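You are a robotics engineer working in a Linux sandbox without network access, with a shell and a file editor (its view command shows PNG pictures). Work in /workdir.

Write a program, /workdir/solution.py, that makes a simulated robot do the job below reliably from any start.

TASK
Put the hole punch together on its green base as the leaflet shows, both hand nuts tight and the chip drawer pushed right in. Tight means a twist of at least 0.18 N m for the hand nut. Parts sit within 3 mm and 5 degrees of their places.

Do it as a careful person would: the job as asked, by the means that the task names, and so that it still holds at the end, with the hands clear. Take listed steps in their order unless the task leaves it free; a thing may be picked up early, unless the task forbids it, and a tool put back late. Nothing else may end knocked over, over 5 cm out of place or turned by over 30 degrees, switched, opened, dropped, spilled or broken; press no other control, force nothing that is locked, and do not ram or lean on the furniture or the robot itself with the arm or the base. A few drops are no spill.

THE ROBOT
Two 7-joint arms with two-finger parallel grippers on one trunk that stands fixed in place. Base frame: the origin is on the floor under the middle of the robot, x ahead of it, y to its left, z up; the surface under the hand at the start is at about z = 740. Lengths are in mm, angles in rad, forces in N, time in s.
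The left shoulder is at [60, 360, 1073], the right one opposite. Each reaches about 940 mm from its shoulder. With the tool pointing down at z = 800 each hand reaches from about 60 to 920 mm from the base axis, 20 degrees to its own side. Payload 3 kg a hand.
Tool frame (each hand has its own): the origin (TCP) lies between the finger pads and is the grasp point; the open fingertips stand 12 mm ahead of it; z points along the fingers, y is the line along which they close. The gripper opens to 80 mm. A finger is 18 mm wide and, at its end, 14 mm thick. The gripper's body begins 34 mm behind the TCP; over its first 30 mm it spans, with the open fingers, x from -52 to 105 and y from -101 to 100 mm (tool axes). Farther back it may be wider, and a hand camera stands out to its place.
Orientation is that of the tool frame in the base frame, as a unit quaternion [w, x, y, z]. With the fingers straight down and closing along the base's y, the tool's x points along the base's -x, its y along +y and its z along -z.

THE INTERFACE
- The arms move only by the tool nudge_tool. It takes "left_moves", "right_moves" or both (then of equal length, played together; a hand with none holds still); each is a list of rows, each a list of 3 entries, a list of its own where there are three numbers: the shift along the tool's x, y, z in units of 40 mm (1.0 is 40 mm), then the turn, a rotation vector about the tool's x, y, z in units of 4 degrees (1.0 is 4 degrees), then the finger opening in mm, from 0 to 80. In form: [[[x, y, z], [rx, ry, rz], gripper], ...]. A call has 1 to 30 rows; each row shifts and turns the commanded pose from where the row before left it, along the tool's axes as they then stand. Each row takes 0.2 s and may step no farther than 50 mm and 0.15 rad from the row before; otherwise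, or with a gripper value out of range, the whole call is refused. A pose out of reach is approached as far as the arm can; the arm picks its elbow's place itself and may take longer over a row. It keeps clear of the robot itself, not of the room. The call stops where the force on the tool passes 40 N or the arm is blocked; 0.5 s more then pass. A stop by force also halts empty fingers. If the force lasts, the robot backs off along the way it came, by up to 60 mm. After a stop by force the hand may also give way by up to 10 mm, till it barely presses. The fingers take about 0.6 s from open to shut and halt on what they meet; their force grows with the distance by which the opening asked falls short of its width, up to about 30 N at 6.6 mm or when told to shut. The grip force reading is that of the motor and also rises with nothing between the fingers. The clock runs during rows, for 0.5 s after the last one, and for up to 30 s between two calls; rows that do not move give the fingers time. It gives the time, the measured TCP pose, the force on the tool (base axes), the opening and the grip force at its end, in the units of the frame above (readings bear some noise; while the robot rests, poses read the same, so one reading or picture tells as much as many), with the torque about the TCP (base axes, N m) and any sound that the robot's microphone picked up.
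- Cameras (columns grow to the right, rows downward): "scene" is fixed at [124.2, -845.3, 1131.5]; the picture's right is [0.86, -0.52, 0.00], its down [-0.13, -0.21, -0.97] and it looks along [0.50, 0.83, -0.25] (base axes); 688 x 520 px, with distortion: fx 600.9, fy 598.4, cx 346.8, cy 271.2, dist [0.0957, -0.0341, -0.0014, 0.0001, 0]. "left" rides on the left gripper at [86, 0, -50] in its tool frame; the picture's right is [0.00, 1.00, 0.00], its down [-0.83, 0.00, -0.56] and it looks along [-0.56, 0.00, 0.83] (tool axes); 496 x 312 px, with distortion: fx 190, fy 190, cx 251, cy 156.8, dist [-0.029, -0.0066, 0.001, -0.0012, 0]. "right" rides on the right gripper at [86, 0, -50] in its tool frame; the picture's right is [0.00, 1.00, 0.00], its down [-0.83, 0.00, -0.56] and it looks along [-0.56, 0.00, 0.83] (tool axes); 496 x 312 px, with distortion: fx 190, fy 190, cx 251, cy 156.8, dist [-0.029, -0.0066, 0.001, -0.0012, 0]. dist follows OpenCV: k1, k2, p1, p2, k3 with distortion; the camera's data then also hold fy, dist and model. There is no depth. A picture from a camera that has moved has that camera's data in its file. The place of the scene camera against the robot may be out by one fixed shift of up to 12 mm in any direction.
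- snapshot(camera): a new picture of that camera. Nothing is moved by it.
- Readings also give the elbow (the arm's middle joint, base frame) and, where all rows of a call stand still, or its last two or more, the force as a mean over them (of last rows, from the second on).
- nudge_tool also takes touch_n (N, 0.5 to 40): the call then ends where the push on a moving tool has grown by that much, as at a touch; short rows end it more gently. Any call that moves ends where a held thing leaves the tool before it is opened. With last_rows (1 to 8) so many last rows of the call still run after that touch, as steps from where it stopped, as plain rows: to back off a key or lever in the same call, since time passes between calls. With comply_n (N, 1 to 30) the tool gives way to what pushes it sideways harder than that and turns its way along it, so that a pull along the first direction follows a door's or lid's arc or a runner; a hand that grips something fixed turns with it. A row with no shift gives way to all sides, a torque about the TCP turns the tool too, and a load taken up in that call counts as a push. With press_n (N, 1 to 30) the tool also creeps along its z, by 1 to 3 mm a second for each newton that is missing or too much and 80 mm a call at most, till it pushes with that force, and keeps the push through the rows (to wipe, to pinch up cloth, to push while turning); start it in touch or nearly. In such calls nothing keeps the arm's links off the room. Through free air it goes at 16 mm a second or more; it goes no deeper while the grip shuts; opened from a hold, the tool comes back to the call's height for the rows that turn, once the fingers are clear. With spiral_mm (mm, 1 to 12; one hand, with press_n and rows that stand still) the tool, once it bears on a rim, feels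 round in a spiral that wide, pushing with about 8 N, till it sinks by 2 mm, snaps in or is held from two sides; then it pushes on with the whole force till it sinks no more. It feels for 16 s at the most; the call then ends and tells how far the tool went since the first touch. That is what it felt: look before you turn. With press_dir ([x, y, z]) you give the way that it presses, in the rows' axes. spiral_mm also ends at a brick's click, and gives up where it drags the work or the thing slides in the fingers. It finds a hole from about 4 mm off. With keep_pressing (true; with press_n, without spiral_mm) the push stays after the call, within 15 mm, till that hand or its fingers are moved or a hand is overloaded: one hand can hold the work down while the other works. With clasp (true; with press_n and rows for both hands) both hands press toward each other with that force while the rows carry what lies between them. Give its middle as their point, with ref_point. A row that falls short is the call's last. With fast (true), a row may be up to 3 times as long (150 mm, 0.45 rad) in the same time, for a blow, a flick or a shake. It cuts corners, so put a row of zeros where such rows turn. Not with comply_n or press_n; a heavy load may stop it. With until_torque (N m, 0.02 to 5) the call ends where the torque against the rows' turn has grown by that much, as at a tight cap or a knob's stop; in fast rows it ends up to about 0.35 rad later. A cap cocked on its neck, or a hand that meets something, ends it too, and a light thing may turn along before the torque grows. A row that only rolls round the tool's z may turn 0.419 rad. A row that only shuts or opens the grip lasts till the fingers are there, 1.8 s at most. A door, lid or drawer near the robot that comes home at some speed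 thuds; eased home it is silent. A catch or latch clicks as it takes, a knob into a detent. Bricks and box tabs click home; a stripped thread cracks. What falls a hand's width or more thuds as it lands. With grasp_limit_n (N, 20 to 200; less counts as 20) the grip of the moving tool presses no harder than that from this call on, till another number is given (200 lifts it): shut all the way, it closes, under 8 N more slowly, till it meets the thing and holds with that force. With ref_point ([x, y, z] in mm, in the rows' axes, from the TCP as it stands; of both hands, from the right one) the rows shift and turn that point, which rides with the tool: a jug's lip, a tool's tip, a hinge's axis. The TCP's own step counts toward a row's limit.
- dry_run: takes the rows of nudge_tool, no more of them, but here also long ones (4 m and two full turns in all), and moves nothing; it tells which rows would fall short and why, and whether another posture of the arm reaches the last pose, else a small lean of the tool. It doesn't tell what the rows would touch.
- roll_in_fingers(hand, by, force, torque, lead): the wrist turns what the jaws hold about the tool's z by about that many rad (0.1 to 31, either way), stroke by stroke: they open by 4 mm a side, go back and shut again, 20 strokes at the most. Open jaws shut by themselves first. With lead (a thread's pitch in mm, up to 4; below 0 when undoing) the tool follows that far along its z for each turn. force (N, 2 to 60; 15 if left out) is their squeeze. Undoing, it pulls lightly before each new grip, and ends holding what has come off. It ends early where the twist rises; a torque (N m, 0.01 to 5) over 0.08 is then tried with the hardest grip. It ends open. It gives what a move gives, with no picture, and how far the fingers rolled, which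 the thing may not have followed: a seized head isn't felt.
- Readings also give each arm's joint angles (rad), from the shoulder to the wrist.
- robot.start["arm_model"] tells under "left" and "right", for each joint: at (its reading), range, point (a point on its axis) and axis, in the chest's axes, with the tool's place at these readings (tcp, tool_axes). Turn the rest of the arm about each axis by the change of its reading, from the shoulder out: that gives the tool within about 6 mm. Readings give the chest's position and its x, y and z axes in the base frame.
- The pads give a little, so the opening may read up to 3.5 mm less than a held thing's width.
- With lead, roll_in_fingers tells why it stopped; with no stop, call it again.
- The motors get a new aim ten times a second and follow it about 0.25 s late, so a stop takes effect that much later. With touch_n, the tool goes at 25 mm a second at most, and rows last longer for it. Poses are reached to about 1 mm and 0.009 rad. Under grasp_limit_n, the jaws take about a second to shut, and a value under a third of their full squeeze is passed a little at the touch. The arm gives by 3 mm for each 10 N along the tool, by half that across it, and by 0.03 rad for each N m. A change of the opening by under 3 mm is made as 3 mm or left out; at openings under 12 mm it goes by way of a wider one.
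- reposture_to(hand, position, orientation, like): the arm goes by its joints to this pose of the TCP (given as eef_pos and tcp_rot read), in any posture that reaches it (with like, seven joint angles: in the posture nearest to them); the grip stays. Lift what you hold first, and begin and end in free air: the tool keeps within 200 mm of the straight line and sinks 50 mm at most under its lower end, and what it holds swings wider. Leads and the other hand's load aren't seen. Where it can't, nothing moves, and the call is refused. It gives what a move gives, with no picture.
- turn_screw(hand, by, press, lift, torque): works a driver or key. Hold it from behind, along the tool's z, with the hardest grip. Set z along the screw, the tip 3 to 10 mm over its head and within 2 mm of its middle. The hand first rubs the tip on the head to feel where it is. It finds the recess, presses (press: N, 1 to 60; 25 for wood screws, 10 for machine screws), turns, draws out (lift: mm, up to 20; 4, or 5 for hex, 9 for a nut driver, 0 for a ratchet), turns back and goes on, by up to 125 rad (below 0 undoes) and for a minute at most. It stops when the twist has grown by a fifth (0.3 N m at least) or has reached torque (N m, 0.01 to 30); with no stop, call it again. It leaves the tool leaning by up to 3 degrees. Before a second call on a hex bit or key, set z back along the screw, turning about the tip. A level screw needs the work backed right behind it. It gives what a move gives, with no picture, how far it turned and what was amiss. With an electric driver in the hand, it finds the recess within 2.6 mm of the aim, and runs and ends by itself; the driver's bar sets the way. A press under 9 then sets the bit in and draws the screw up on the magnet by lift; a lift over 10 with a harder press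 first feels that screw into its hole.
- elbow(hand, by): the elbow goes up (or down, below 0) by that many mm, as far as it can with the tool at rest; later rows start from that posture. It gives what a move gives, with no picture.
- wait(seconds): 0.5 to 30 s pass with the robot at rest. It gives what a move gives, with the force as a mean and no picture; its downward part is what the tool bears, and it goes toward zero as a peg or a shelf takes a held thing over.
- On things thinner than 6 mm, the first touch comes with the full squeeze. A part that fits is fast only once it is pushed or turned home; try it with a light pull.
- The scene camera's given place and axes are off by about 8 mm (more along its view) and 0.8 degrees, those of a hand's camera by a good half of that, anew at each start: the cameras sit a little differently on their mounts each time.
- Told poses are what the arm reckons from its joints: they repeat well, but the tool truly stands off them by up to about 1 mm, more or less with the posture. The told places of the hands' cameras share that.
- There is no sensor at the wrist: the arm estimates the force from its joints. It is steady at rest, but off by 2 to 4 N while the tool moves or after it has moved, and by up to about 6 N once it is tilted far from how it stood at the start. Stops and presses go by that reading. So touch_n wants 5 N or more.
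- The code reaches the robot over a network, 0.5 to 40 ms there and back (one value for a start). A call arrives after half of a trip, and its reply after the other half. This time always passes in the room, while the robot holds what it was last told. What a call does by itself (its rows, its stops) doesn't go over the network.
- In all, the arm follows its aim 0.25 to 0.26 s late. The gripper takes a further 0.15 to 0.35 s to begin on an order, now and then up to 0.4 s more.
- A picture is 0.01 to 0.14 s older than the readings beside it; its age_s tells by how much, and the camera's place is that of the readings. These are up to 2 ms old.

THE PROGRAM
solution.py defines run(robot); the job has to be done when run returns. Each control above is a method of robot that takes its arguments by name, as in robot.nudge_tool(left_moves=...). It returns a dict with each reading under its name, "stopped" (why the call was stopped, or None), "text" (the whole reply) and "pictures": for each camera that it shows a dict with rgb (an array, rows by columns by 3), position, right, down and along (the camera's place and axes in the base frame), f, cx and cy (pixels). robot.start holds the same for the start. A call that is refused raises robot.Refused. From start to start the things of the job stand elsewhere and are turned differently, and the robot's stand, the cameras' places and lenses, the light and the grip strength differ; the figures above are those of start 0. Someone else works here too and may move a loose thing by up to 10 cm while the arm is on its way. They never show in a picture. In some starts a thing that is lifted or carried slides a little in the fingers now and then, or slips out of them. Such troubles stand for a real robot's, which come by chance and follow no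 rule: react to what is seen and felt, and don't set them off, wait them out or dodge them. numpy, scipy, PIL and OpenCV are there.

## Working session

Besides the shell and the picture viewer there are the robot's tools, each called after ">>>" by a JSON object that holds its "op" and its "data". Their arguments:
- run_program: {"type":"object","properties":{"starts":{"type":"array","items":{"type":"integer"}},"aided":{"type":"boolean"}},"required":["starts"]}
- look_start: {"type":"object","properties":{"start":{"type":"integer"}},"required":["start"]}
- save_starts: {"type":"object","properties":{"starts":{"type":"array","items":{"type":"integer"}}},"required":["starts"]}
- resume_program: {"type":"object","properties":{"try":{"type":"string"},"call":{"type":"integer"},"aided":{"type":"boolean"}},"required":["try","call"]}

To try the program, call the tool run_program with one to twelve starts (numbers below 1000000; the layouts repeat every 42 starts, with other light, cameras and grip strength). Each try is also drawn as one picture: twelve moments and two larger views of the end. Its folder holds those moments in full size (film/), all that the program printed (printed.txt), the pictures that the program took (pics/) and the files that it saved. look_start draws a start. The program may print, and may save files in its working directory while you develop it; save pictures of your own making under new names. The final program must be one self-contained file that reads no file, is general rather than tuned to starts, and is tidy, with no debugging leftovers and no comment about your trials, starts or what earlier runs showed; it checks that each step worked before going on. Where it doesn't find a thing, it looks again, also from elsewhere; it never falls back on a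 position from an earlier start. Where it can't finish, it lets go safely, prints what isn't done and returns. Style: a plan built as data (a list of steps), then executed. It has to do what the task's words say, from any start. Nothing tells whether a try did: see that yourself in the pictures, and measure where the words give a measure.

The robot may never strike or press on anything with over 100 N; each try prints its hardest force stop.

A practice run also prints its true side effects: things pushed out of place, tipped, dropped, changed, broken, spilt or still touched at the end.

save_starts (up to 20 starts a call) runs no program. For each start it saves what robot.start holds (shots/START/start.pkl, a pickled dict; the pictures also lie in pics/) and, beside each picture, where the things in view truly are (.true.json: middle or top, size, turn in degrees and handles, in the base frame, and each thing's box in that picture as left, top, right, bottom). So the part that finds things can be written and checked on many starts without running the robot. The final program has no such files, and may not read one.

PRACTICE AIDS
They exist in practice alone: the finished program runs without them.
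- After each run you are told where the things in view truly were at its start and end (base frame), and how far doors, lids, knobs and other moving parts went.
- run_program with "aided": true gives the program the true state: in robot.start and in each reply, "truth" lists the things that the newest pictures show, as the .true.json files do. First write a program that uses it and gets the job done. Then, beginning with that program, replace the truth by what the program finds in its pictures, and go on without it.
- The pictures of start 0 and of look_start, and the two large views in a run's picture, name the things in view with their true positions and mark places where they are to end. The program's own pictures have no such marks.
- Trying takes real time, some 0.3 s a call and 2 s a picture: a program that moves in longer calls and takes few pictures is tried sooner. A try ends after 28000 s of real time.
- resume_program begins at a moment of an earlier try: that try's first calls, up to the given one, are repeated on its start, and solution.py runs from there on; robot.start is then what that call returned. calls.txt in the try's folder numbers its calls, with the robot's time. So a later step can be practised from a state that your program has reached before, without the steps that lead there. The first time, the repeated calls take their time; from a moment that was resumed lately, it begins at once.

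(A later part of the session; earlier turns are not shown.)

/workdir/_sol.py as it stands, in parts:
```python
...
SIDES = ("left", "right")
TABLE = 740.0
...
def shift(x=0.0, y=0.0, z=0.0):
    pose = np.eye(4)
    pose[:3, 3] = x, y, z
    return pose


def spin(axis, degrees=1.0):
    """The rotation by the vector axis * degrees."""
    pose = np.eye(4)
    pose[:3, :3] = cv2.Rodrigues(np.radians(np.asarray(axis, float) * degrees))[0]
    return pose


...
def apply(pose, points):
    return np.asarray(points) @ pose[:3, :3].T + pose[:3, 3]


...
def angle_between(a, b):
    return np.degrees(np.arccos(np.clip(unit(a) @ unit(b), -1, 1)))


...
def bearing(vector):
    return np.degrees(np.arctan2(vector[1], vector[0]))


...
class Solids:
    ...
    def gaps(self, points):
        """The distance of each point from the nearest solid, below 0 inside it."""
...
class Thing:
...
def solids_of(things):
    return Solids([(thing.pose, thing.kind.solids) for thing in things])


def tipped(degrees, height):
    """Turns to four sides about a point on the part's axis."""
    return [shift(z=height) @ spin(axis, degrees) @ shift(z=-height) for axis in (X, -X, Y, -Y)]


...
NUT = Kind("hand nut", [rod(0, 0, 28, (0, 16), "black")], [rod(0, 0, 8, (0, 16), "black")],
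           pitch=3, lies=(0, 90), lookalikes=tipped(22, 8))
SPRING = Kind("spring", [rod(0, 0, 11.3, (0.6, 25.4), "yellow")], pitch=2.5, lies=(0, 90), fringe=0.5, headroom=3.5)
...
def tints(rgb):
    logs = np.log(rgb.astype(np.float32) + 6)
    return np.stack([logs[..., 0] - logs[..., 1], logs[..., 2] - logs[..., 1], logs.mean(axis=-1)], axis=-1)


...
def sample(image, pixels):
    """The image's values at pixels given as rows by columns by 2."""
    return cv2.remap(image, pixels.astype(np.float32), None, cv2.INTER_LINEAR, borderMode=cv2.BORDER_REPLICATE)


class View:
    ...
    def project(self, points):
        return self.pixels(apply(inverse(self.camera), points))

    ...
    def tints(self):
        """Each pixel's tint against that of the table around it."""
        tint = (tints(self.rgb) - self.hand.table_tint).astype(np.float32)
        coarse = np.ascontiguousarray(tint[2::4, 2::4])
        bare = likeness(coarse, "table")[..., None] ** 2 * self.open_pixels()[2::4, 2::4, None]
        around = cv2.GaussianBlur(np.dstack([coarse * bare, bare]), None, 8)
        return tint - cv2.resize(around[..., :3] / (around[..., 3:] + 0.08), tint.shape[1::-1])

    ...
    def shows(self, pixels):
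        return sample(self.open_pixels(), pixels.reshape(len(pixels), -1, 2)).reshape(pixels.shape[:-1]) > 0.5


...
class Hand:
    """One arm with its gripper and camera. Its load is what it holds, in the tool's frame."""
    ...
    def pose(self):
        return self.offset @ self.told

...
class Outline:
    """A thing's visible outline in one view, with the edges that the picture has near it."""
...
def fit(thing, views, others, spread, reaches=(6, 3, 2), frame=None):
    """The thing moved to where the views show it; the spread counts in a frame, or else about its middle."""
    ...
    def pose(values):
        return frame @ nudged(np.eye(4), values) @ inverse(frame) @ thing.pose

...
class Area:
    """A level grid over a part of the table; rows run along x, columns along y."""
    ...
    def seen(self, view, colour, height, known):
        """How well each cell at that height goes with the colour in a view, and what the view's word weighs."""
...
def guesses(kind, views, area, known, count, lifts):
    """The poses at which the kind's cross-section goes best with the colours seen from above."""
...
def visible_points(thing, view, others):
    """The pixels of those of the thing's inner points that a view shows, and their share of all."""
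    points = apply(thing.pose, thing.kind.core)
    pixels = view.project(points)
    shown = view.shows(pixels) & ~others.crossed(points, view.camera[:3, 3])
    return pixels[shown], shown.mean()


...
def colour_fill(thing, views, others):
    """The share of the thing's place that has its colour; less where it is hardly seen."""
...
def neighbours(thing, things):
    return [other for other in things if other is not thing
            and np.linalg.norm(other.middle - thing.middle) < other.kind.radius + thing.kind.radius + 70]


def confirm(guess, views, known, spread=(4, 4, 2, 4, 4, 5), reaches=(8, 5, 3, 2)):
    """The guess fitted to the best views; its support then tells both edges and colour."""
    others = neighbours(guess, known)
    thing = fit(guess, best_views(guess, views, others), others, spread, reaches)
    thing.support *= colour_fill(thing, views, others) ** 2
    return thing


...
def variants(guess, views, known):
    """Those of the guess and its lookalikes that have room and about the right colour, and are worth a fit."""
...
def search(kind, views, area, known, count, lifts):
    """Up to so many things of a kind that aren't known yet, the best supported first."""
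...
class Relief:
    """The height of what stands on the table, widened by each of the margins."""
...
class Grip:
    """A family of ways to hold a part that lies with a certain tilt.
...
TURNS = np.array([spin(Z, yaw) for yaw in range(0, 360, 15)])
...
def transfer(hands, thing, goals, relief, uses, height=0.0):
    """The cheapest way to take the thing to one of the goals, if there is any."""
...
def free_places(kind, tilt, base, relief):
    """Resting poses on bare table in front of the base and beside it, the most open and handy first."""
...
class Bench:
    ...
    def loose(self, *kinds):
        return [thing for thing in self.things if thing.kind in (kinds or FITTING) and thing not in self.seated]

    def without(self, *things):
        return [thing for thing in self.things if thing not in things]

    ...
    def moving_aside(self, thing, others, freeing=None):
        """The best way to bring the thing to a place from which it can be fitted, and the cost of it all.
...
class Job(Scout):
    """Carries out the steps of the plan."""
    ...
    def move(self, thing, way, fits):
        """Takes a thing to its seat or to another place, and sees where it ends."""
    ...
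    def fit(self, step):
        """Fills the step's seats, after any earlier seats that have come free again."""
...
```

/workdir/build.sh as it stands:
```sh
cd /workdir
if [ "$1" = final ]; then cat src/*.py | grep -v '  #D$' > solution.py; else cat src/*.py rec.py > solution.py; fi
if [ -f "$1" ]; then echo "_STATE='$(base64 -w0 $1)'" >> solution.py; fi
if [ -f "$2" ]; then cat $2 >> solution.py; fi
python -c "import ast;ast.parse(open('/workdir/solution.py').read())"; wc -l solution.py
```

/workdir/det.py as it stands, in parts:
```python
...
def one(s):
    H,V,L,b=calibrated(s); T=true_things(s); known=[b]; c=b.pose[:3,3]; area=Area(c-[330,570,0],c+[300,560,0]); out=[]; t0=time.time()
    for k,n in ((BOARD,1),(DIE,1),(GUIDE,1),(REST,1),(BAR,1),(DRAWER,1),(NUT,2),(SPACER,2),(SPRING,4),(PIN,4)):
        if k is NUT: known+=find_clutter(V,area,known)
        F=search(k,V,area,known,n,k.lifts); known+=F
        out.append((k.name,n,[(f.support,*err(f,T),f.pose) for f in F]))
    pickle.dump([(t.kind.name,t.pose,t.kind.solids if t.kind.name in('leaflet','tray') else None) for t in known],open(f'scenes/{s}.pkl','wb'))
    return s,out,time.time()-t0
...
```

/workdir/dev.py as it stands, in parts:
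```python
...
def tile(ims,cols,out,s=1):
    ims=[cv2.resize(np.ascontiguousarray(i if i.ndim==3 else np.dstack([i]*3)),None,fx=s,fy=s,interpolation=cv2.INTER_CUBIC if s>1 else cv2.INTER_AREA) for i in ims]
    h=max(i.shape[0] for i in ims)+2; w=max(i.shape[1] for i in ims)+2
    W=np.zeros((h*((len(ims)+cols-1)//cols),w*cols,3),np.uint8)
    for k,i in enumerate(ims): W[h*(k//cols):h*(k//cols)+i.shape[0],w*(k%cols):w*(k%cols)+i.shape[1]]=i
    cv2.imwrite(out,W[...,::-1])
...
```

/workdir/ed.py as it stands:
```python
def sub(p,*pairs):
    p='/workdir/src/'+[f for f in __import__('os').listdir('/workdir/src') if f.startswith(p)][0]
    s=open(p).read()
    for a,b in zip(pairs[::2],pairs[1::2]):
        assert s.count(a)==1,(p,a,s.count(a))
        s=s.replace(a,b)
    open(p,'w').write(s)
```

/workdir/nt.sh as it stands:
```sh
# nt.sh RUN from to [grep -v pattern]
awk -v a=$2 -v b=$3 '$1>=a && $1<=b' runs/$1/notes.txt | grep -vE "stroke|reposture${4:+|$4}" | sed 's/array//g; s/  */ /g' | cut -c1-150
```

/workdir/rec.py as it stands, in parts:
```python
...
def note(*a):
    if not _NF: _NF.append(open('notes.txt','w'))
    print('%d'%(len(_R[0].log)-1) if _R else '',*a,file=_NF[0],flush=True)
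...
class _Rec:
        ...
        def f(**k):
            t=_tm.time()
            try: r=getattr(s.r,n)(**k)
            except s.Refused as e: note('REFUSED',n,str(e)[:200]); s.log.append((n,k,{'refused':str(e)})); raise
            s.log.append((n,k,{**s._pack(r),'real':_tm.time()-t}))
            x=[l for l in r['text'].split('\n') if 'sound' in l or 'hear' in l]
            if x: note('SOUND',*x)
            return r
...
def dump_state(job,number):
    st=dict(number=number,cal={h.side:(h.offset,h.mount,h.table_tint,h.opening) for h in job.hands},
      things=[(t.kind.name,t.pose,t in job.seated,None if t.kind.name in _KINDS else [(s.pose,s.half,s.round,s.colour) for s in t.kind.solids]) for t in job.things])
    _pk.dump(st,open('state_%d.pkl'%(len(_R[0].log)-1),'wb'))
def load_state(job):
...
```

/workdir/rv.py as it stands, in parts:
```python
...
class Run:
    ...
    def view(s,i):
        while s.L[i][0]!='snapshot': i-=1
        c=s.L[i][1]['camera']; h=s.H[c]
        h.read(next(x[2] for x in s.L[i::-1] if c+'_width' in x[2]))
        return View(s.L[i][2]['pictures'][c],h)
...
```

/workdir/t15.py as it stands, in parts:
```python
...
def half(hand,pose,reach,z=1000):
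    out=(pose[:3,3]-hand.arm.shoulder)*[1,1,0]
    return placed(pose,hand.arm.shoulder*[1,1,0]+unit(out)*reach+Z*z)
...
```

```bash
cd /workdir && cat > x5.py <<'E'
def _run(robot):
    job=Job([Hand(robot,s) for s in SIDES]); load_state(job); job.number=1
    for kind,tip,n,h,at in ((SPRING,36,4,0,(674,-190,740)),(NUT,68,3,12,(576,-294,740))):
        for k in range(n):
            thing=min(job.loose(kind),key=lambda t:np.linalg.norm(t.middle-at))
            if thing.tilt<45:
                rel=Relief(job.without(thing)); r=kind.solids[0].half[0]
                place=shift(440,80,740) if kind is NUT else free_places(kind,0,job.base,rel)[0]
                goals=place@np.roll(TURNS,-6*k,0)[:12]@shift(y=-r)@spin(X,tip)@shift(y=r)
                way=transfer(job.hands,thing,goals,rel,("fit",),h)
                if not way: note('no topple'); continue
                job.move(thing,way,False); at=way.goal[:3,3]
            thing=min(job.loose(kind),key=lambda t:np.linalg.norm(t.middle-at))
            note('NOW',kind.name,thing.middle,thing.tilt); dump_state(job,1)
            if thing.tilt>45:
                c,way=job.moving_aside(thing,job.without(thing)); note('cost',c)
                if way: job.move(thing,way,False); at=way.goal[:3,3]
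E
sh build.sh runs/034_start140/state_34.pkl x5.py
```

```text
2006 solution.py
```

>>> {"op": "resume_program", "data": {"try": "034_start140", "call": 34, "aided": true}}

```text
start 140: the program ran to its end; ended at 250 s after 88 calls; force stops 0; side effects: none; picture: runs/037_start140/film.png
truly, at the start (base frame, mm): die plate middle [489.0, 156.0, 751.0], turned 9.0 degrees; guide block middle [410.0, -30.0, 775.0], turned -109.0 degrees; brass spacer middle [488.0, -289.0, 758.0], turned -93.0 degrees; brass spacer middle [532.0, -292.0, 758.0], turned -93.0 degrees; return spring middle [528.0, -107.0, 753.0], turned 84.0 degrees; punch pin middle [357.0, -221.0, 745.0], turned 161.0 degrees; return spring middle [674.0, -190.0, 753.0], turned -111.0 degrees; punch pin middle [420.0, -227.0, 745.0], turned -96.0 degrees; return spring middle [634.0, 49.0, 753.0], turned -38.0 degrees; punch pin middle [692.0, 96.0, 745.0], turned -172.0 degrees; return spring middle [834.0, -322.0, 753.0], turned -21.0 degrees; punch pin middle [615.0, -266.0, 753.0], turned 43.0 degrees; press bar middle [708.0, -82.0, 759.0], turned -95.0 degrees; chip drawer middle [543.0, -440.0, 748.0], turned 58.0 degrees; hand nut middle [576.0, -294.0, 756.0], turned -93.0 degrees; hand nut middle [778.0, -286.0, 748.0], turned 4.0 degrees
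truly, at the end (base frame, mm): die plate middle [489.0, 156.0, 751.0], turned 9.0 degrees; guide block middle [410.0, -30.0, 775.0], turned -109.0 degrees; brass spacer middle [488.0, -289.0, 758.0], turned -93.0 degrees; brass spacer middle [532.0, -292.0, 758.0], turned -93.0 degrees; return spring middle [528.0, -107.0, 753.0], turned 84.0 degrees; punch pin middle [357.0, -221.0, 745.0], turned 161.0 degrees; return spring middle [338.0, 76.0, 746.0], turned -126.0 degrees; punch pin middle [420.0, -227.0, 745.0], turned -96.0 degrees; return spring middle [634.0, 49.0, 753.0], turned -38.0 degrees; punch pin middle [692.0, 96.0, 745.0], turned -172.0 degrees; return spring middle [834.0, -322.0, 753.0], turned -21.0 degrees; punch pin middle [615.0, -266.0, 753.0], turned 43.0 degrees; press bar middle [708.0, -82.0, 759.0], turned -95.0 degrees; chip drawer middle [543.0, -440.0, 748.0], turned 58.0 degrees; hand nut middle [444.0, 103.0, 754.0], turned -11.0 degrees; hand nut middle [778.0, -286.0, 748.0], turned 4.0 degrees
```

```bash
cd /workdir && sh nt.sh 037_start140 0 900 "correction|width"
```

```text
0 MOVE spring fit right [ 674.1 -189.6 752.8] -> [480.5 -50.8 743.2] w 12 24.0 24.0 cost 1 0 0
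3 refit spring 0.67 [ 674. -190. 752.9] [-0. -0.3 0.1] tilt 0
5 at grip [-0.2 0.6 -0.3] 
14 refit spring 0.03 [484.2 -57.3 752.9] [-1.6 -1.6 -1.3] tilt 0
14 look_around [485.8 -55.7 754.2]
18 refit guide block 0.26 [410.1 -29.8 775. ] [ 0.1 -0.1 -0.4] tilt 0
18 refit spring 0.62 [ 528.6 -107. 752.9] [0.2 0.2 0. ] tilt 0
18 found spring 1 (0, 8) (([490., -65., 746.]), 0.56)
18 TRUE [490.0, -65.0, 746.0] est [490. -65. 746.] yaw 36.0 tilt 90
18 NOW spring [490. -65. 746.] 89.99997488957034
18 cost 2.5678615764434185
18 MOVE spring lift right [490. -65. 746.] -> [341. 68.6 746. ] w 12 24.0 24.0 cost 0 0 0
20 refit spring 0.67 [490.6 -65.3 746. ] [ 0.6 -0.3 0.1] tilt 90
22 at grip [-0.8 -0.6 -0.5] 
29 refit spring 0.67 [330.2 75.1 746. ] [ 0.4 -0.2 -0.6] tilt 90
29 TRUE [330.0, 75.0, 746.0] est [330.2 75.1 746. ] yaw 60.0 tilt 90
29 NOW spring [330.2 75.1 746. ] 89.99986665054949
29 cost 2.762140606921478
29 MOVE spring fit right [330.2 75.1 746. ] -> [479.7 -49.9 740.9] w 12 24.0 24.0 cost 1 1 0
31 refit spring 0.44 [329.9 75.4 746.1] [-0.3 0.3 0. ] tilt 90
33 at grip [ 0.2 -0.1 -0.3] 
40 refit spring 0.41 [479.4 -49.3 752.9] [ 0.9 -1.3 -1.7] tilt 0
40 MOVE spring fit right [479.4 -49.3 752.9] -> [478.7 -49.7 743.2] w 12 24.0 24.0 cost 2 0 0
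42 refit spring 0.67 [479. -49.5 752.9] [-0.5 -0.2 0. ] tilt 0
44 at grip [ 0.1 -0.4 0.3] 
51 refit spring 0.15 [470.5 -47.6 752.9] [-1. -1.4 -7.1] tilt 0
51 TRUE [468.0, -47.0, 746.0] est [470.5 -47.6 752.9] yaw 75.0 tilt 90
51 NOW spring [470.5 -47.6 752.9] 0.00032216580353198554
51 MOVE spring fit right [470.5 -47.6 752.9] -> [480.5 -50.8 743.2] w 12 24.0 24.0 cost 1 0 0
53 refit spring 0.09 [474.2 -47.9 752.9] [ 3.7 -0.2 0. ] tilt 0
53 look_around [470.5 -47.6 752.9]
57 refit guide block 0.27 [410.1 -29.7 775.2] [-0. 0.1 0.2] tilt 0
57 refit spring 0.51 [ 528.1 -107.1 752.9] [-0.5 -0. 0. ] tilt 0
57 found spring 1 (0, 8) (([468., -47., 746.]), 0.55)
57 NOW spring [468.1 -46.8 746. ] 89.9990638723932
57 cost 2.5679919810291354
57 MOVE spring lift right [468.1 -46.8 746. ] -> [341. 68.6 746. ] w 12 24.0 24.0 cost 0 0 0
59 refit spring 0.66 [467.4 -47. 746. ] [-0.7 -0.2 0. ] tilt 90
61 at grip [-0.5 0.3 -0.4] 
64 LOST spring [329.7 75.3 795.2] 0.0 stopped in row 30 (right hand): the held thing left the tool; the commanded pose
64 travel False stopped in row 30 (right hand): the held thing left the tool; the commanded pose is now the measured one [329.7 75.3 795.2] [329.8 75.
65 look_around [329.7 75.4 836.9]
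70 refit die plate 0.36 [488.3 156.2 750.9] [-0.3 0.1 -0.1] tilt 0
70 refit guide block 0.29 [409.7 -30.3 775.1] [-0.4 -0.6 -0.1] tilt 0
70 found spring 1 (0, 8) (([338., 77., 746.]), 0.44)
70 MOVE hand nut fit left [ 575.4 -294. 755.9] -> [442.3 88.5 753. ] w 30 42.0 42.0 cost 4 2 0
74 refit hand nut 0.20 [ 575.9 -294.4 756. ] [ 0.5 -0.3 0.1] tilt 0
76 at grip [-0.2 -0.5 -0.7] 
83 refit hand nut 0.07 [447.3 97.1 754. ] [ 2. 0.9 -14.5] tilt 90
83 look_around [445.3 96.2 768.5]
87 refit die plate 0.36 [488.6 156.4 751. ] [0.2 0.2 0. ] tilt 0
87 refit guide block 0.25 [409.8 -29.9 775. ] [ 0.1 0.4 -0.1] tilt 0
87 found hand nut 1 (0, 8) (([443., 104., 755.]), 0.18)
87 TRUE [444.0, 103.0, 754.0] est [442.6 104.2 755.1] yaw -11.0 tilt 90
87 NOW hand nut [442.6 104.2 755.1] 114.6319102267729
87 cost inf
87 NOW hand nut [442.6 104.2 755.1] 114.6319102267729
87 cost inf
87 NOW hand nut [442.6 104.2 755.1] 114.6319102267729
87 cost inf
87 END real 158 s, in calls 133 s
```

```bash
cd /workdir && export OMP_NUM_THREADS=1 OPENBLAS_NUM_THREADS=1 && python - <<'E'
from ed import sub
sub('55','''(270,), (45, 35)),
''','''(270,), (45, 35, 15, 0)),
    Grip(NUT, 90, "lift", [(0, 0, 8)], 17, (4, -4), (0,), cost=2),
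''')
sub('15','''fringe=0.0, headroom=0.0):
        """lies: the tilts about x in which it may rest; lifts: the heights of what it may rest on;
        lookalikes: turns in its frame that hardly change its look from above; fringe: how much larger it is than it looks;
        headroom: how far the hands keep above it."""
        self.lookalikes, self.fringe, self.headroom = lookalikes, fringe, headroom
''','''fringe=0.0, headroom=0.0,
                 plainness=1.0):
        """lies: the tilts about x in which it may rest; lifts: the heights of what it may rest on;
        lookalikes: turns in its frame that hardly change its look from above; fringe: how much larger it is than it looks;
        headroom: how far the hands keep above it; plainness: how much more plainly than other things it shows."""
        self.lookalikes, self.fringe, self.headroom, self.plainness = lookalikes, fringe, headroom, plainness
''','''fringe=0.5, headroom=3.5)''','''fringe=0.5, headroom=3.5, plainness=1.6)''')
sub('70','''        """Whether the views show a thing of that kind in the seat. A spring must show plainly: one behind it looks alike."""
        least *= 1.6 if kind is SPRING else 1
''','''        """Whether the views show a thing of that kind in the seat."""
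''','''        return seen.support > least and np.linalg.norm(seen.middle - apply(seat, kind.middle)) < 2.8 and seen.tilt < 7
''','''        off = np.linalg.norm(seen.middle - apply(seat, kind.middle))
        return seen.support > least * kind.plainness and off < 2.8 and seen.tilt < 7
''','''        return seen if seen.support > least else None''','''        return seen if seen.support > least * thing.kind.plainness else None''')
E
cat > x6.py <<'E'
def _run(robot):
    job=Job([Hand(robot,s) for s in SIDES]); load_state(job); job.number=1; at=(444,103,754); kind=NUT
    for k in range(3):
        thing=min(job.loose(kind),key=lambda t:np.linalg.norm(t.middle-at))
        note('NOW',kind.name,thing.middle,thing.tilt); dump_state(job,1)
        if thing.tilt>45:
            c,way=job.moving_aside(thing,job.without(thing)); note('cost',c)
            if way: job.move(thing,way,False); at=way.goal[:3,3]
E
sh build.sh runs/037_start140/state_87.pkl x6.py; cat > t17.py <<'E'
from rv import *
r=Run('034_start140'); r.d='runs/037_start140'; r.states=[87]; job=r.job(87)
thing=min(job.loose(NUT),key=lambda t:np.linalg.norm(t.middle-[444,103,754]))
print([(t.kind.name,round(solids_of([t]).gaps(apply(thing.pose,NUT.points)).min())) for t in neighbours(thing,job.things)])
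c,w=job.moving_aside(thing,job.without(thing)); print(c,w and (w.hold.width,w.goal))
E
python t17.py; cat runs/037_start140/calls.txt | tail -3; head -3 runs/037_start140/calls.txt
```

```text
1999 solution.py
[('base', 78), ('slat rest', 1), ('die plate', 7), ('guide block', 33)]
inf None
120 246.3 s snapshot
121 250.4 s nudge_tool
122 250.5 s snapshot
1 0.1 s snapshot
2 0.1 s snapshot
3 5.2 s nudge_tool
```

```bash
cd /workdir && sed -i 's/((SPRING,36,4,0,(674,-190,740)),(NUT,68,3,12,(576,-294,740)))/((NUT,68,3,12,(576,-294,740)),(SPRING,36,3,0,(674,-190,740)))/; s/shift(440,80,740) if kind is NUT/shift(430,-140,740) if kind is NUT/' x5.py && sh build.sh runs/034_start140/state_34.pkl x5.py
```

```text
2008 solution.py
```

>>> {"op": "resume_program", "data": {"try": "034_start140", "call": 34, "aided": true}}

```text
start 140: the program ran to its end; ended at 394 s after 143 calls; force stops 0; side effects: none; picture: runs/038_start140/film.png
truly, at the start (base frame, mm): die plate middle [489.0, 156.0, 751.0], turned 9.0 degrees; guide block middle [410.0, -30.0, 775.0], turned -109.0 degrees; brass spacer middle [488.0, -289.0, 758.0], turned -93.0 degrees; brass spacer middle [532.0, -292.0, 758.0], turned -93.0 degrees; return spring middle [528.0, -107.0, 753.0], turned 84.0 degrees; punch pin middle [357.0, -221.0, 745.0], turned 161.0 degrees; return spring middle [674.0, -190.0, 753.0], turned -111.0 degrees; punch pin middle [420.0, -227.0, 745.0], turned -96.0 degrees; return spring middle [634.0, 49.0, 753.0], turned -38.0 degrees; punch pin middle [692.0, 96.0, 745.0], turned -172.0 degrees; return spring middle [834.0, -322.0, 753.0], turned -21.0 degrees; punch pin middle [615.0, -266.0, 753.0], turned 43.0 degrees; press bar middle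 [708.0, -82.0, 759.0], turned -95.0 degrees; chip drawer middle [543.0, -440.0, 748.0], turned 58.0 degrees; hand nut middle [576.0, -294.0, 756.0], turned -93.0 degrees; hand nut middle [778.0, -286.0, 748.0], turned 4.0 degrees
truly, at the end (base frame, mm): die plate middle [489.0, 156.0, 751.0], turned 9.0 degrees; guide block middle [410.0, -30.0, 775.0], turned -109.0 degrees; brass spacer middle [488.0, -289.0, 758.0], turned -93.0 degrees; brass spacer middle [532.0, -292.0, 758.0], turned -93.0 degrees; return spring middle [528.0, -107.0, 753.0], turned 84.0 degrees; punch pin middle [357.0, -221.0, 745.0], turned 161.0 degrees; return spring middle [330.0, 101.0, 746.0], turned -60.0 degrees; punch pin middle [420.0, -227.0, 745.0], turned -96.0 degrees; return spring middle [634.0, 49.0, 753.0], turned -38.0 degrees; punch pin middle [692.0, 96.0, 745.0], turned -172.0 degrees; return spring middle [834.0, -322.0, 753.0], turned -21.0 degrees; punch pin middle [615.0, -266.0, 753.0], turned 43.0 degrees; press bar middle [708.0, -82.0, 759.0], turned -95.0 degrees; chip drawer middle [543.0, -440.0, 748.0], turned 58.0 degrees; hand nut middle [331.0, 19.0, 754.0], turned -90.0 degrees; hand nut middle [778.0, -286.0, 748.0], turned 4.0 degrees
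```

```bash
cd /workdir && sh nt.sh 038_start140 0 900 "correction|width|guide|die"
```

```text
0 MOVE hand nut fit right [ 575.4 -294. 755.9] -> [ 438.8 -140. 753. ] w 30 42.0 42.0 cost 4 0 0
3 refit hand nut 0.18 [ 575.7 -294.4 756. ] [ 0.3 -0.4 0.1] tilt 0
5 at grip [ 0.5 0.1 -0.2] 
14 refit hand nut 0.00 [ 445.1 -143.1 754. ] [ -1.6 -2.8 -12.8] tilt 90
14 look_around [ 446.7 -140.3 766.8]
21 refit spacer 0.31 [ 488.3 -288.9 758.5] [0.3 0.3 0.1] tilt 0
21 refit spacer 0.22 [ 532.2 -291.5 758.5] [0.4 0.1 0.1] tilt 0
21 refit spring 0.55 [ 674.4 -189.8 752.8] [ 0.4 -0.2 -0. ] tilt 0
21 refit spring 0.66 [ 528.5 -107.4 752.9] [ 0.2 -0.1 -0. ] tilt 0
21 refit pin 0.46 [ 616.7 -267.8 753.3] [ 2. -2.3 0. ] tilt 84
21 refit pin 0.32 [ 420.4 -227. 745.3] [ 0.2 -0.3 -0. ] tilt 84
21 refit pin 0.24 [ 356.8 -221.8 745.3] [ 0.1 -0.8 0.1] tilt 84
21 found hand nut 1 (0, 8) (([ 465., -149., 748.]), 0.37)
21 NOW hand nut [ 465.4 -148.8 747.9] 0.0010692338146717625
21 MOVE hand nut fit right [ 465.4 -148.8 747.9] -> [ 438.8 -140. 753. ] w 30 42.0 42.0 cost 4 0 0
23 refit hand nut 0.26 [ 465.5 -148.7 748. ] [0. 0.1 0.1] tilt 0
25 at grip [-0. 0.1 0.2] 
33 refit hand nut 0.00 [ 448.8 -139.9 754. ] [ 2. 0. -13.9] tilt 90
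33 look_around [ 446.8 -139.9 767.9]
40 refit spacer 0.33 [ 488.5 -289. 758.5] [ 0.2 -0.1 -0. ] tilt 0
40 refit spacer 0.24 [ 532.2 -291.5 758.5] [-0. 0. 0.] tilt 0
40 refit spring 0.54 [ 674.3 -189.7 752.8] [-0.1 0.1 -0. ] tilt 0
40 refit spring 0.68 [ 528.5 -107.3 752.9] [0. 0.1 0. ] tilt 0
40 refit pin 0.42 [ 616.8 -267.7 753.3] [0. 0.1 0. ] tilt 84
40 refit pin 0.31 [ 420.1 -226.9 745.3] [-0.3 0.1 0.1] tilt 84
40 refit pin 0.22 [ 356.7 -221.4 745.3] [-0.1 0.4 0. ] tilt 84
40 found hand nut 1 (0, 8) (([ 481., -136., 748.]), 0.39)
40 TRUE [482.0, -136.0, 748.0] est [ 481.5 -136.5 748. ] yaw -88.0 tilt 0
40 NOW hand nut [ 481.5 -136.5 748. ] 0.001986084326903185
40 MOVE hand nut fit right [ 481.5 -136.5 748. ] -> [ 427.7 -148.5 753. ] w 30 42.0 42.0 cost 4 0 1
42 refit hand nut 0.20 [ 481.1 -136.3 748. ] [-0.4 0.2 0. ] tilt 0
44 at grip [ 0.4 -0.3 -0.2] 
53 refit hand nut 0.01 [ 426. -155.5 754. ] [ 0.2 0.2 -14.6] tilt 90
53 look_around [ 425.8 -155.7 768.6]
59 refit spacer 0.30 [ 488.5 -289.4 758.5] [ 0. -0.5 0. ] tilt 0
59 refit spacer 0.27 [ 532.2 -291.7 758.5] [-0.1 -0.3 0. ] tilt 0
59 refit spring 0.54 [ 673.5 -189.7 753. ] [-0.9 0. 0.2] tilt 0
59 refit spring 0.66 [ 528.3 -107.5 753. ] [-0.2 -0.1 0.1] tilt 0
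59 refit pin 0.35 [ 615.5 -266.4 753.3] [-1.3 1.4 -0. ] tilt 84
59 refit pin 0.29 [ 419.9 -227.1 745.3] [-0.3 -0.2 0. ] tilt 84
59 refit pin 0.27 [ 357. -221.1 745.5] [0.3 0.2 0.1] tilt 84
59 found hand nut 1 (0, 8) (([ 431., -162., 754.]), 0.13)
59 TRUE [432.0, -167.0, 754.0] est [ 431.3 -162.2 754. ] yaw -34.0 tilt 90
59 NOW hand nut [ 431.3 -162.2 754. ] 90.00018381198016
59 cost 5.459013577988976
59 MOVE hand nut lift left [ 431.3 -162.2 754. ] -> [329.8 23.5 746.4] w 30 42.0 42.0 cost 3 2 1
62 refit hand nut 0.16 [ 430.9 -161.1 754. ] [-0.5 1.1 -0. ] tilt 90
64 at grip [0.3 0.3 0.4] 
73 refit hand nut 0.05 [326. 16.9 748. ] [-4.1 -2.1 -4.9] tilt 0
73 look_around [330.1 18.9 752.9]
77 found hand nut 1 (0, 8) (([194., 97., 754.]), 0.03)
77 found hand nut 1 (28, 34, 57)
77 TRUE [331.0, 19.0, 754.0] est [409.5 -30.2 748.2] yaw -90.0 tilt 90
77 MOVE spring fit right [ 673.5 -189.7 753. ] -> [480.5 -50.8 743.2] w 12 24.0 24.0 cost 1 0 0
80 refit spring 0.67 [ 673.7 -189.9 752.9] [ 0.2 -0.2 -0. ] tilt 0
82 at grip [-0. -0.7 0.1] 
89 refit spring 0.05 [485.1 -58.7 752.9] [-0.9 -2.8 -1. ] tilt 0
89 look_around [486. -55.8 753.9]
93 refit spring 0.61 [ 528.3 -106.9 752.9] [-0. 0.5 -0.1] tilt 0
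93 found hand nut 1 (0, 8) (([336., 13., 754.]), 0.07)
93 found hand nut 1 (28, 34, 57)
93 found spring 1 (0, 8) (([490., -65., 746.]), 0.61)
93 TRUE [490.0, -65.0, 746.0] est [490.3 -64.6 746. ] yaw 40.0 tilt 90
93 NOW spring [490.3 -64.6 746. ] 89.99998866833458
93 cost 2.5678515415494054
93 MOVE spring lift right [490.3 -64.6 746. ] -> [341. 68.6 746. ] w 12 24.0 24.0 cost 0 0 0
95 refit spring 0.67 [490.8 -65.3 746.1] [ 0.5 -0.7 0. ] tilt 90
97 at grip [-0.2 -0.1 -0.5] 
104 refit spring 0.70 [329.3 75. 746. ] [-0.4 -0. -0.6] tilt 90
104 TRUE [329.0, 76.0, 746.0] est [329.3 75. 746. ] yaw 60.0 tilt 90
104 NOW spring [329.3 75. 746. ] 90.00146445781053
104 cost 2.757837477817545
104 MOVE spring fit right [329.3 75. 746. ] -> [479.7 -49.9 740.9] w 12 24.0 24.0 cost 1 1 0
106 refit spring 0.47 [329.2 75.2 746.1] [-0.1 0.2 0. ] tilt 90
108 at grip [-0.1 0.3 0. ] 
115 refit spring 0.39 [479.1 -48.7 752.9] [ 1. -1. -0.8] tilt 0
115 MOVE spring fit right [479.1 -48.7 752.9] -> [478.7 -49.7 743.2] w 12 24.0 24.0 cost 4 0 0
117 refit spring 0.69 [478.7 -49.1 752.9] [-0.3 -0.4 0. ] tilt 0
119 at grip [ 0.4 -0.1 1.1] 
126 refit spring 0.07 [468.4 -47.1 752.9] [-3.4 0.7 -0.1] tilt 0
126 look_around [471.8 -47.8 753. ]
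130 refit spring 0.53 [ 528.1 -107.1 753. ] [-0.2 -0.2 0. ] tilt 0
130 found hand nut 1 (0, 8) (([331., 20., 754.]), 0.13)
130 found spring 1 (0, 8) (([462., -45., 746.]), 0.55)
130 TRUE [461.0, -45.0, 746.0] est [461.6 -44.8 746. ] yaw 74.0 tilt 90
130 NOW spring [461.6 -44.8 746. ] 89.99994691339502
130 cost 3.448048152751002
130 MOVE spring lift right [461.6 -44.8 746. ] -> [341.1 106.6 746. ] w 12 24.0 24.0 cost 0 0 0
132 refit spring 0.55 [460.9 -44.6 746. ] [-0.7 0.2 0. ] tilt 90
134 at grip [ 0.6 -0.3 0.5] 
142 refit spring 0.74 [330.1 101.2 746. ] [-0.5 0.7 0.2] tilt 90
142 TRUE [330.0, 101.0, 746.0] est [330.1 101.2 746. ] yaw -60.0 tilt 90
142 END real 282 s, in calls 230 s
```

```bash
cd /workdir && export OMP_NUM_THREADS=1 OPENBLAS_NUM_THREADS=1 && cat > t18.py <<'E'
from rv import *
r=Run('038_start140'); ims=[]
for calls,p,yaw in (((55,57,59,62),[432,-167,754],-34),((73,75,77,130),[331,19,754],-90)):
    t=Thing(NUT,shift(*p)@spin(Z,yaw)@spin(X,90)@shift(z=-8))
    for i in calls:
        v=r.view(i); u,w=v.project(np.array([p],float))[0]
        c=cv2.getRectSubPix(v.raw,(90,90),(u,w)); c=cv2.resize(c,None,fx=4,fy=4,interpolation=cv2.INTER_CUBIC)
        o=Outline(v,NUT,t.pose,solids_of([]),2)
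        for a in o.anchors: cv2.circle(c,tuple(((a-[u,w])*4+180).astype(int)),1,(255,0,255),-1)
        cv2.putText(c,'%d'%i,(4,16),0,.6,(255,0,255),2); ims.append(c)
dev.tile(ims,4,'v/a.png')
E
rm -f v/a.png; python t18.py
```

```text
(no output)
```

View /workdir/v/a.png

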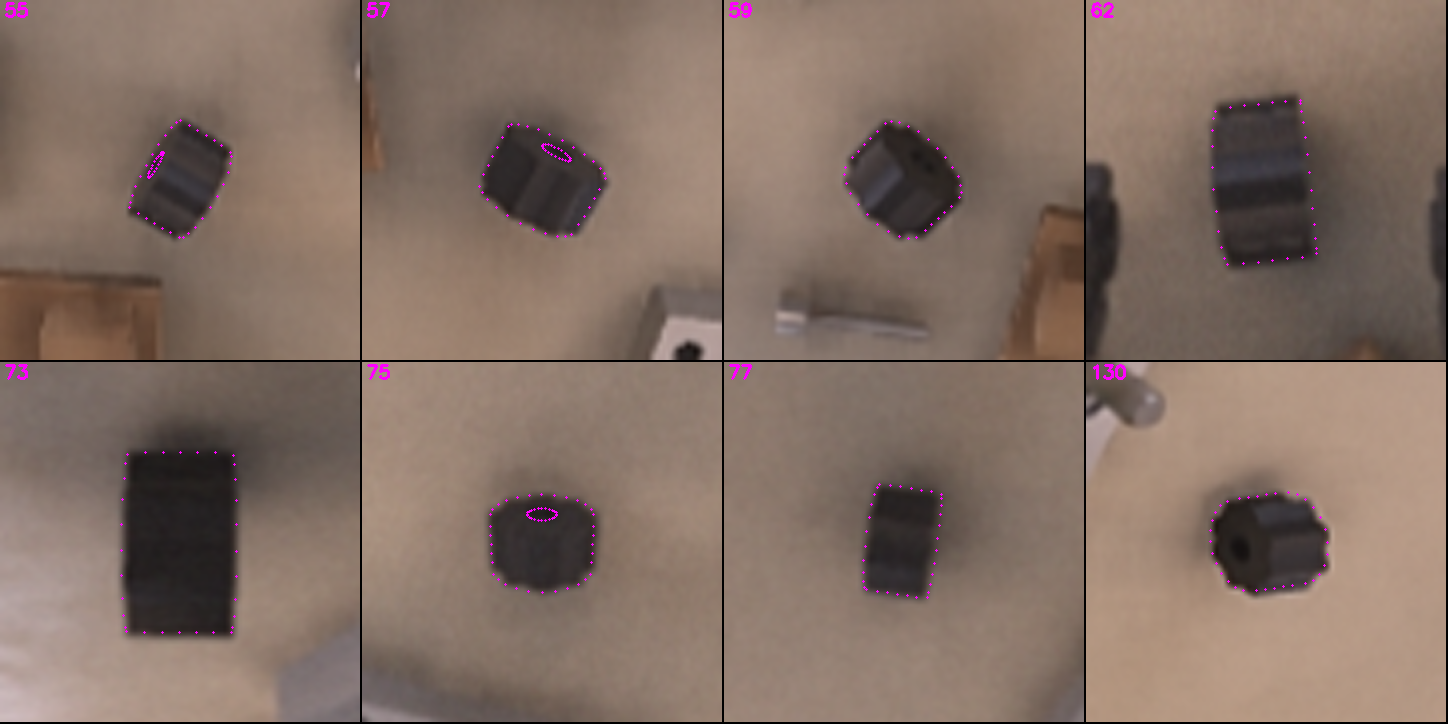

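```bash
cd /workdir && export OMP_NUM_THREADS=1 OPENBLAS_NUM_THREADS=1 && cat > t18.py <<'E'
from rv import *
r=Run('038_start140'); ims=[]; np.set_printoptions(precision=2)
for calls,p,yaw in (((55,57,59,62),[432,-167,754],-34),((73,75,77,130),[331,19,754],-90)):
    t=Thing(NUT,shift(*p)@spin(Z,yaw)@spin(X,90)@shift(z=-8))
    for i in calls:
        v=r.view(i); px,_=visible_points(t,v,solids_of([])); T=sample(v.tints(),px[None])[0]
        print(i,np.percentile(T,[15,50,85],axis=0).T.ravel(),'fill %.2f'%colour_fill(t,[v],[]),'edge %.2f'%fit(t,[v],[],(1,1,1,1,1,1)).support)
E
python t18.py
```

```text
55 [-0.07 -0.04 -0.03  0.1   0.12  0.18 -0.84 -0.71 -0.64] fill 0.80 edge 0.44
57 [-0.06 -0.05 -0.03  0.09  0.11  0.13 -0.95 -0.82 -0.72] fill 0.83 edge 0.48
59 [-0.07 -0.03 -0.02  0.05  0.1   0.15 -1.02 -0.83 -0.59] fill 0.79 edge 0.60
62 [-0.09 -0.05 -0.02  0.09  0.12  0.2  -0.85 -0.68 -0.63] fill 0.83 edge 0.46
73 [-0.06 -0.04 -0.02  0.07  0.12  0.13 -1.24 -1.19 -1.13] fill 0.93 edge 0.63
75 [-0.06 -0.04 -0.03  0.09  0.12  0.14 -0.96 -0.9  -0.86] fill 0.81 edge 0.43
77 [-0.06 -0.03 -0.02  0.06  0.1   0.14 -1.1  -0.98 -0.86] fill 0.80 edge 0.69
130 [-0.07 -0.04 -0.02  0.04  0.1   0.16 -1.3  -1.1  -0.87] fill 0.67 edge 0.48
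```

```bash
cd /workdir && export OMP_NUM_THREADS=1 OPENBLAS_NUM_THREADS=1 && python - <<'E'
from ed import sub
sub('45','''        height = TABLE + lift + 4 if tilt else min(apply(rest, kind.solids[0].corners)[:, 2].max() - 2, TABLE + lift + 44)
''','''        top = min(apply(rest, kind.solids[0].corners)[:, 2].max(), TABLE + lift + 46)
        height = apply(rest, kind.middle)[2] - 1.5 if tilt % 180 else top - 2
''')
sub('15','lookalikes=tipped(22, 8))','lookalikes=tipped(22, 8) + tipped(65, 8))')
E
sh build.sh; cat > t18.py <<'E'
from rv import *
r=Run('038_start140'); np.set_printoptions(precision=2)
for calls,p,yaw in (((55,57,59),[432,-167,754],-34),((75,77),[331,19,754],-90),((91,93),[331,19,754],-90),((128,130),[331,19,754],-90),((35,37,40),[482,-136,748],0)):
    j=r.job(59); known=[t for t in j.things if t.kind is not NUT]
    F=search(NUT,[r.view(i) for i in calls],Area(np.array(p)-100,np.array(p)+100),known,1,NUT.lifts)
    print(p,yaw,[(f.middle,round(f.support,2),round(f.tilt),round(bearing(f.pose[:3,2])+90)) for f in F])
E
python t18.py
```

```text
1991 solution.py
[432, -167, 754] -34 [(array([ 431.93, -167.22,  753.99]), np.float64(0.44), 90, 147)]
[331, 19, 754] -90 [(array([330.8 ,  18.79, 754.02]), np.float64(0.43), 90, 88)]
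[331, 19, 754] -90 [(array([330.53,  20.  , 754.01]), np.float64(0.23), 90, -88)]
[331, 19, 754] -90 [(array([330.43,  20.41, 754.01]), np.float64(0.22), 90, -90)]
[482, -136, 748] 0 [(array([ 477.96, -136.97,  753.96]), np.float64(0.08), 90, 107)]
```

```bash
cd /workdir && export OMP_NUM_THREADS=1 OPENBLAS_NUM_THREADS=1 && cat > t18.py <<'E'
from rv import *
r=Run('038_start140'); np.set_printoptions(precision=2)
p=[482,-136,748]; j=r.job(59); known=[t for t in j.things if t.kind is not NUT]
calls=[i for i in range(34,41) if r.L[i][0]=='snapshot']; print(calls); V=[r.view(i) for i in calls]
for g in guesses(NUT,V,Area(np.array(p)-100,np.array(p)+100),known,8,NUT.lifts):
    print(g.middle,round(g.tilt),[(round(v.tilt),round(c.support,2),round(c.tilt)) for v in variants(g,V,known) for c in [confirm(v,V,known)]])
F=search(NUT,V,Area(np.array(p)-100,np.array(p)+100),known,1,NUT.lifts)
print([(f.middle,round(f.support,2),round(f.tilt)) for f in F])
E
python t18.py
```

```text
[36, 38, 40]
[ 482. -136.  748.] 0 [(65, np.float64(0.25), 64), (22, np.float64(0.38), 4), (22, np.float64(0.38), 8), (65, np.float64(0.23), 60), (0, np.float64(0.4), 2)]
[ 482. -130.  754.] 90 [(90, np.float64(0.24), 90), (90, np.float64(0.18), 89), (68, np.float64(0.24), 63), (112, np.float64(0.22), 106), (90, np.float64(0.22), 87)]
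[ 480. -134.  756.] 0 [(65, np.float64(0.18), 72), (65, np.float64(0.23), 60), (65, np.float64(0.25), 63), (65, np.float64(0.21), 60), (22, np.float64(0.37), 4)]
[ 480. -134.  762.] 90 [(90, np.float64(0.16), 88), (90, np.float64(0.19), 95), (90, np.float64(0.23), 95), (90, np.float64(0.14), 93), (90, np.float64(0.14), 90)]
[(array([ 481.46, -136.46,  747.97]), np.float64(0.39), 0)]
```

```bash
cd /workdir && export OMP_NUM_THREADS=1 OPENBLAS_NUM_THREADS=1 && python - <<'E'
from ed import sub
sub('45','else (0.35, 5)','else (0.35, None)')
E
sh build.sh; sed -e 's/F=search(k,V,area,known,n,k.lifts); known+=F/F=search(k,V,area,known,n+3*(k is PIN),k.lifts); known+=F[:n]/' det.py > det2.py; cat >> det2.py <<'E'
    print(sorted([(round(f[0],2),s,f[3][:3,3].round().tolist(),round(angle_between(f[3][:3,2],Z))) for s,out,_ in R for f in out[9][2] if f[1]>10])[::-1][:25])
    print(sorted([(round(f[0],2),s,round(f[1]),round(f[2])) for s,out,_ in R for f in out[9][2] if f[1]<10])[:15])
E
timeout 1500 python det2.py > det2.out 2>&1 &
sleep 575; cat det2.out
```

```text
1991 solution.py
```

```bash
cd /workdir && sleep 120; cat det2.out
```

```text
(no output)
```

```bash
cd /workdir && while pgrep -f det2.py >/dev/null; do sleep 10; done; cat det2.out
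```

```text
time 53.295881992294674
board good 43 sup [0.19 0.23 0.27] err [0.74 0.22] false []
die plate good 43 sup [0.31 0.33 0.38] err [0.61 0.23] false []
guide block good 38 sup [0.17 0.24 0.29] err [0.73 1.86] false [] 10(0.42 1mm 14deg) 15(0.36 1mm 13deg) 29(0.30 1mm 12deg) 33(0.24 1mm 13deg) 34(0.32 1mm 17deg)
slat rest good 43 sup [0.23 0.25 0.29] err [0.66 0.26] false []
press bar good 43 sup [0.21 0.23 0.28] err [0.54 0.22] false []
chip drawer good 43 sup [0.41 0.44 0.5 ] err [0.54 0.24] false []
hand nut good 59 sup [0.19 0.22 0.33] err [0.57 0.  ] false [] 0(0.15 8mm 90deg) 2(0.36 1mm 28deg) 4(0.31 2mm 172deg) 6(0.31 1mm 172deg) 7(0.35 2mm 171deg) 10(0.32 2mm 164deg) 11(0.20 8mm 90deg) 13(0.40 1mm 172deg) 17(0.24 2mm 163deg) 18(0.23 2mm 158deg) 19(0.24 7mm 90deg) 21(0.12 6mm 90deg) 22(0.33 1mm 175deg) 25(0.33 0mm 21deg)
spacer good 85 sup [0.16 0.19 0.25] err [0.74 0.  ] false []
spring good 169 sup [0.2  0.37 0.57] err [0.6  0.01] false []
pin good 168 sup [0.1  0.19 0.32] err [0.77 2.17] false [0.16 0.13 0.12 0.12] 3(0.08 525mm 63deg) 16(0.01 24mm 84deg)
[(np.float64(0.16), 14, [624.0, -274.0, 748.0], 15), (np.float64(0.13), 38, [513.0, -287.0, 749.0], 97), (np.float64(0.12), 35, [800.0, 346.0, 797.0], 157), (np.float64(0.12), 14, [557.0, -465.0, 754.0], 97), (np.float64(0.12), 5, [834.0, 243.0, 769.0], 104), (np.float64(0.11), 30, [571.0, -380.0, 743.0], 84), (np.float64(0.11), 24, [399.0, -270.0, 751.0], 84), (np.float64(0.11), 19, [603.0, 562.0, 751.0], 84), (np.float64(0.1), 35, [604.0, -512.0, 743.0], 84), (np.float64(0.1), 28, [660.0, -431.0, 743.0], 84), (np.float64(0.1), 22, [505.0, 614.0, 751.0], 84), (np.float64(0.09), 40, [873.0, 152.0, 763.0], 100), (np.float64(0.09), 38, [742.0, 588.0, 794.0], 157), (np.float64(0.09), 26, [536.0, -324.0, 743.0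], 84), (np.float64(0.08), 40, [872.0, 2.0, 763.0], 99), (np.float64(0.08), 38, [513.0, -224.0, 743.0], 84), (np.float64(0.08), 30, [816.0, 445.0, 751.0], 84), (np.float64(0.08), 29, [747.0, 342.0, 796.0], 160), (np.float64(0.08), 28, [616.0, -440.0, 751.0], 84), (np.float64(0.08), 28, [609.0, -437.0, 743.0], 84), (np.float64(0.08), 20, [882.0, 504.0, 743.0], 84), (np.float64(0.08), 20, [858.0, 19.0, 764.0], 103), (np.float64(0.08), 20, [855.0, 109.0, 762.0], 93), (np.float64(0.08), 9, [601.0, -389.0, 743.0], 84), (np.float64(0.08), 3, [829.0, 503.0, 743.0], 84)]
[(np.float64(0.1), 3, 1, 2), (np.float64(0.12), 4, 1, 13), (np.float64(0.12), 37, 1, 1), (np.float64(0.13), 35, 0, 1), (np.float64(0.17), 4, 1, 1), (np.float64(0.17), 37, 1, 1), (np.float64(0.18), 35, 1, 1), (np.float64(0.19), 17, 2, 7), (np.float64(0.19), 35, 1, 1), (np.float64(0.2), 11, 2, 1), (np.float64(0.21), 23, 1, 0), (np.float64(0.21), 24, 2, 12), (np.float64(0.22), 20, 1, 1), (np.float64(0.22), 33, 1, 0), (np.float64(0.22), 33, 1, 1)]
```

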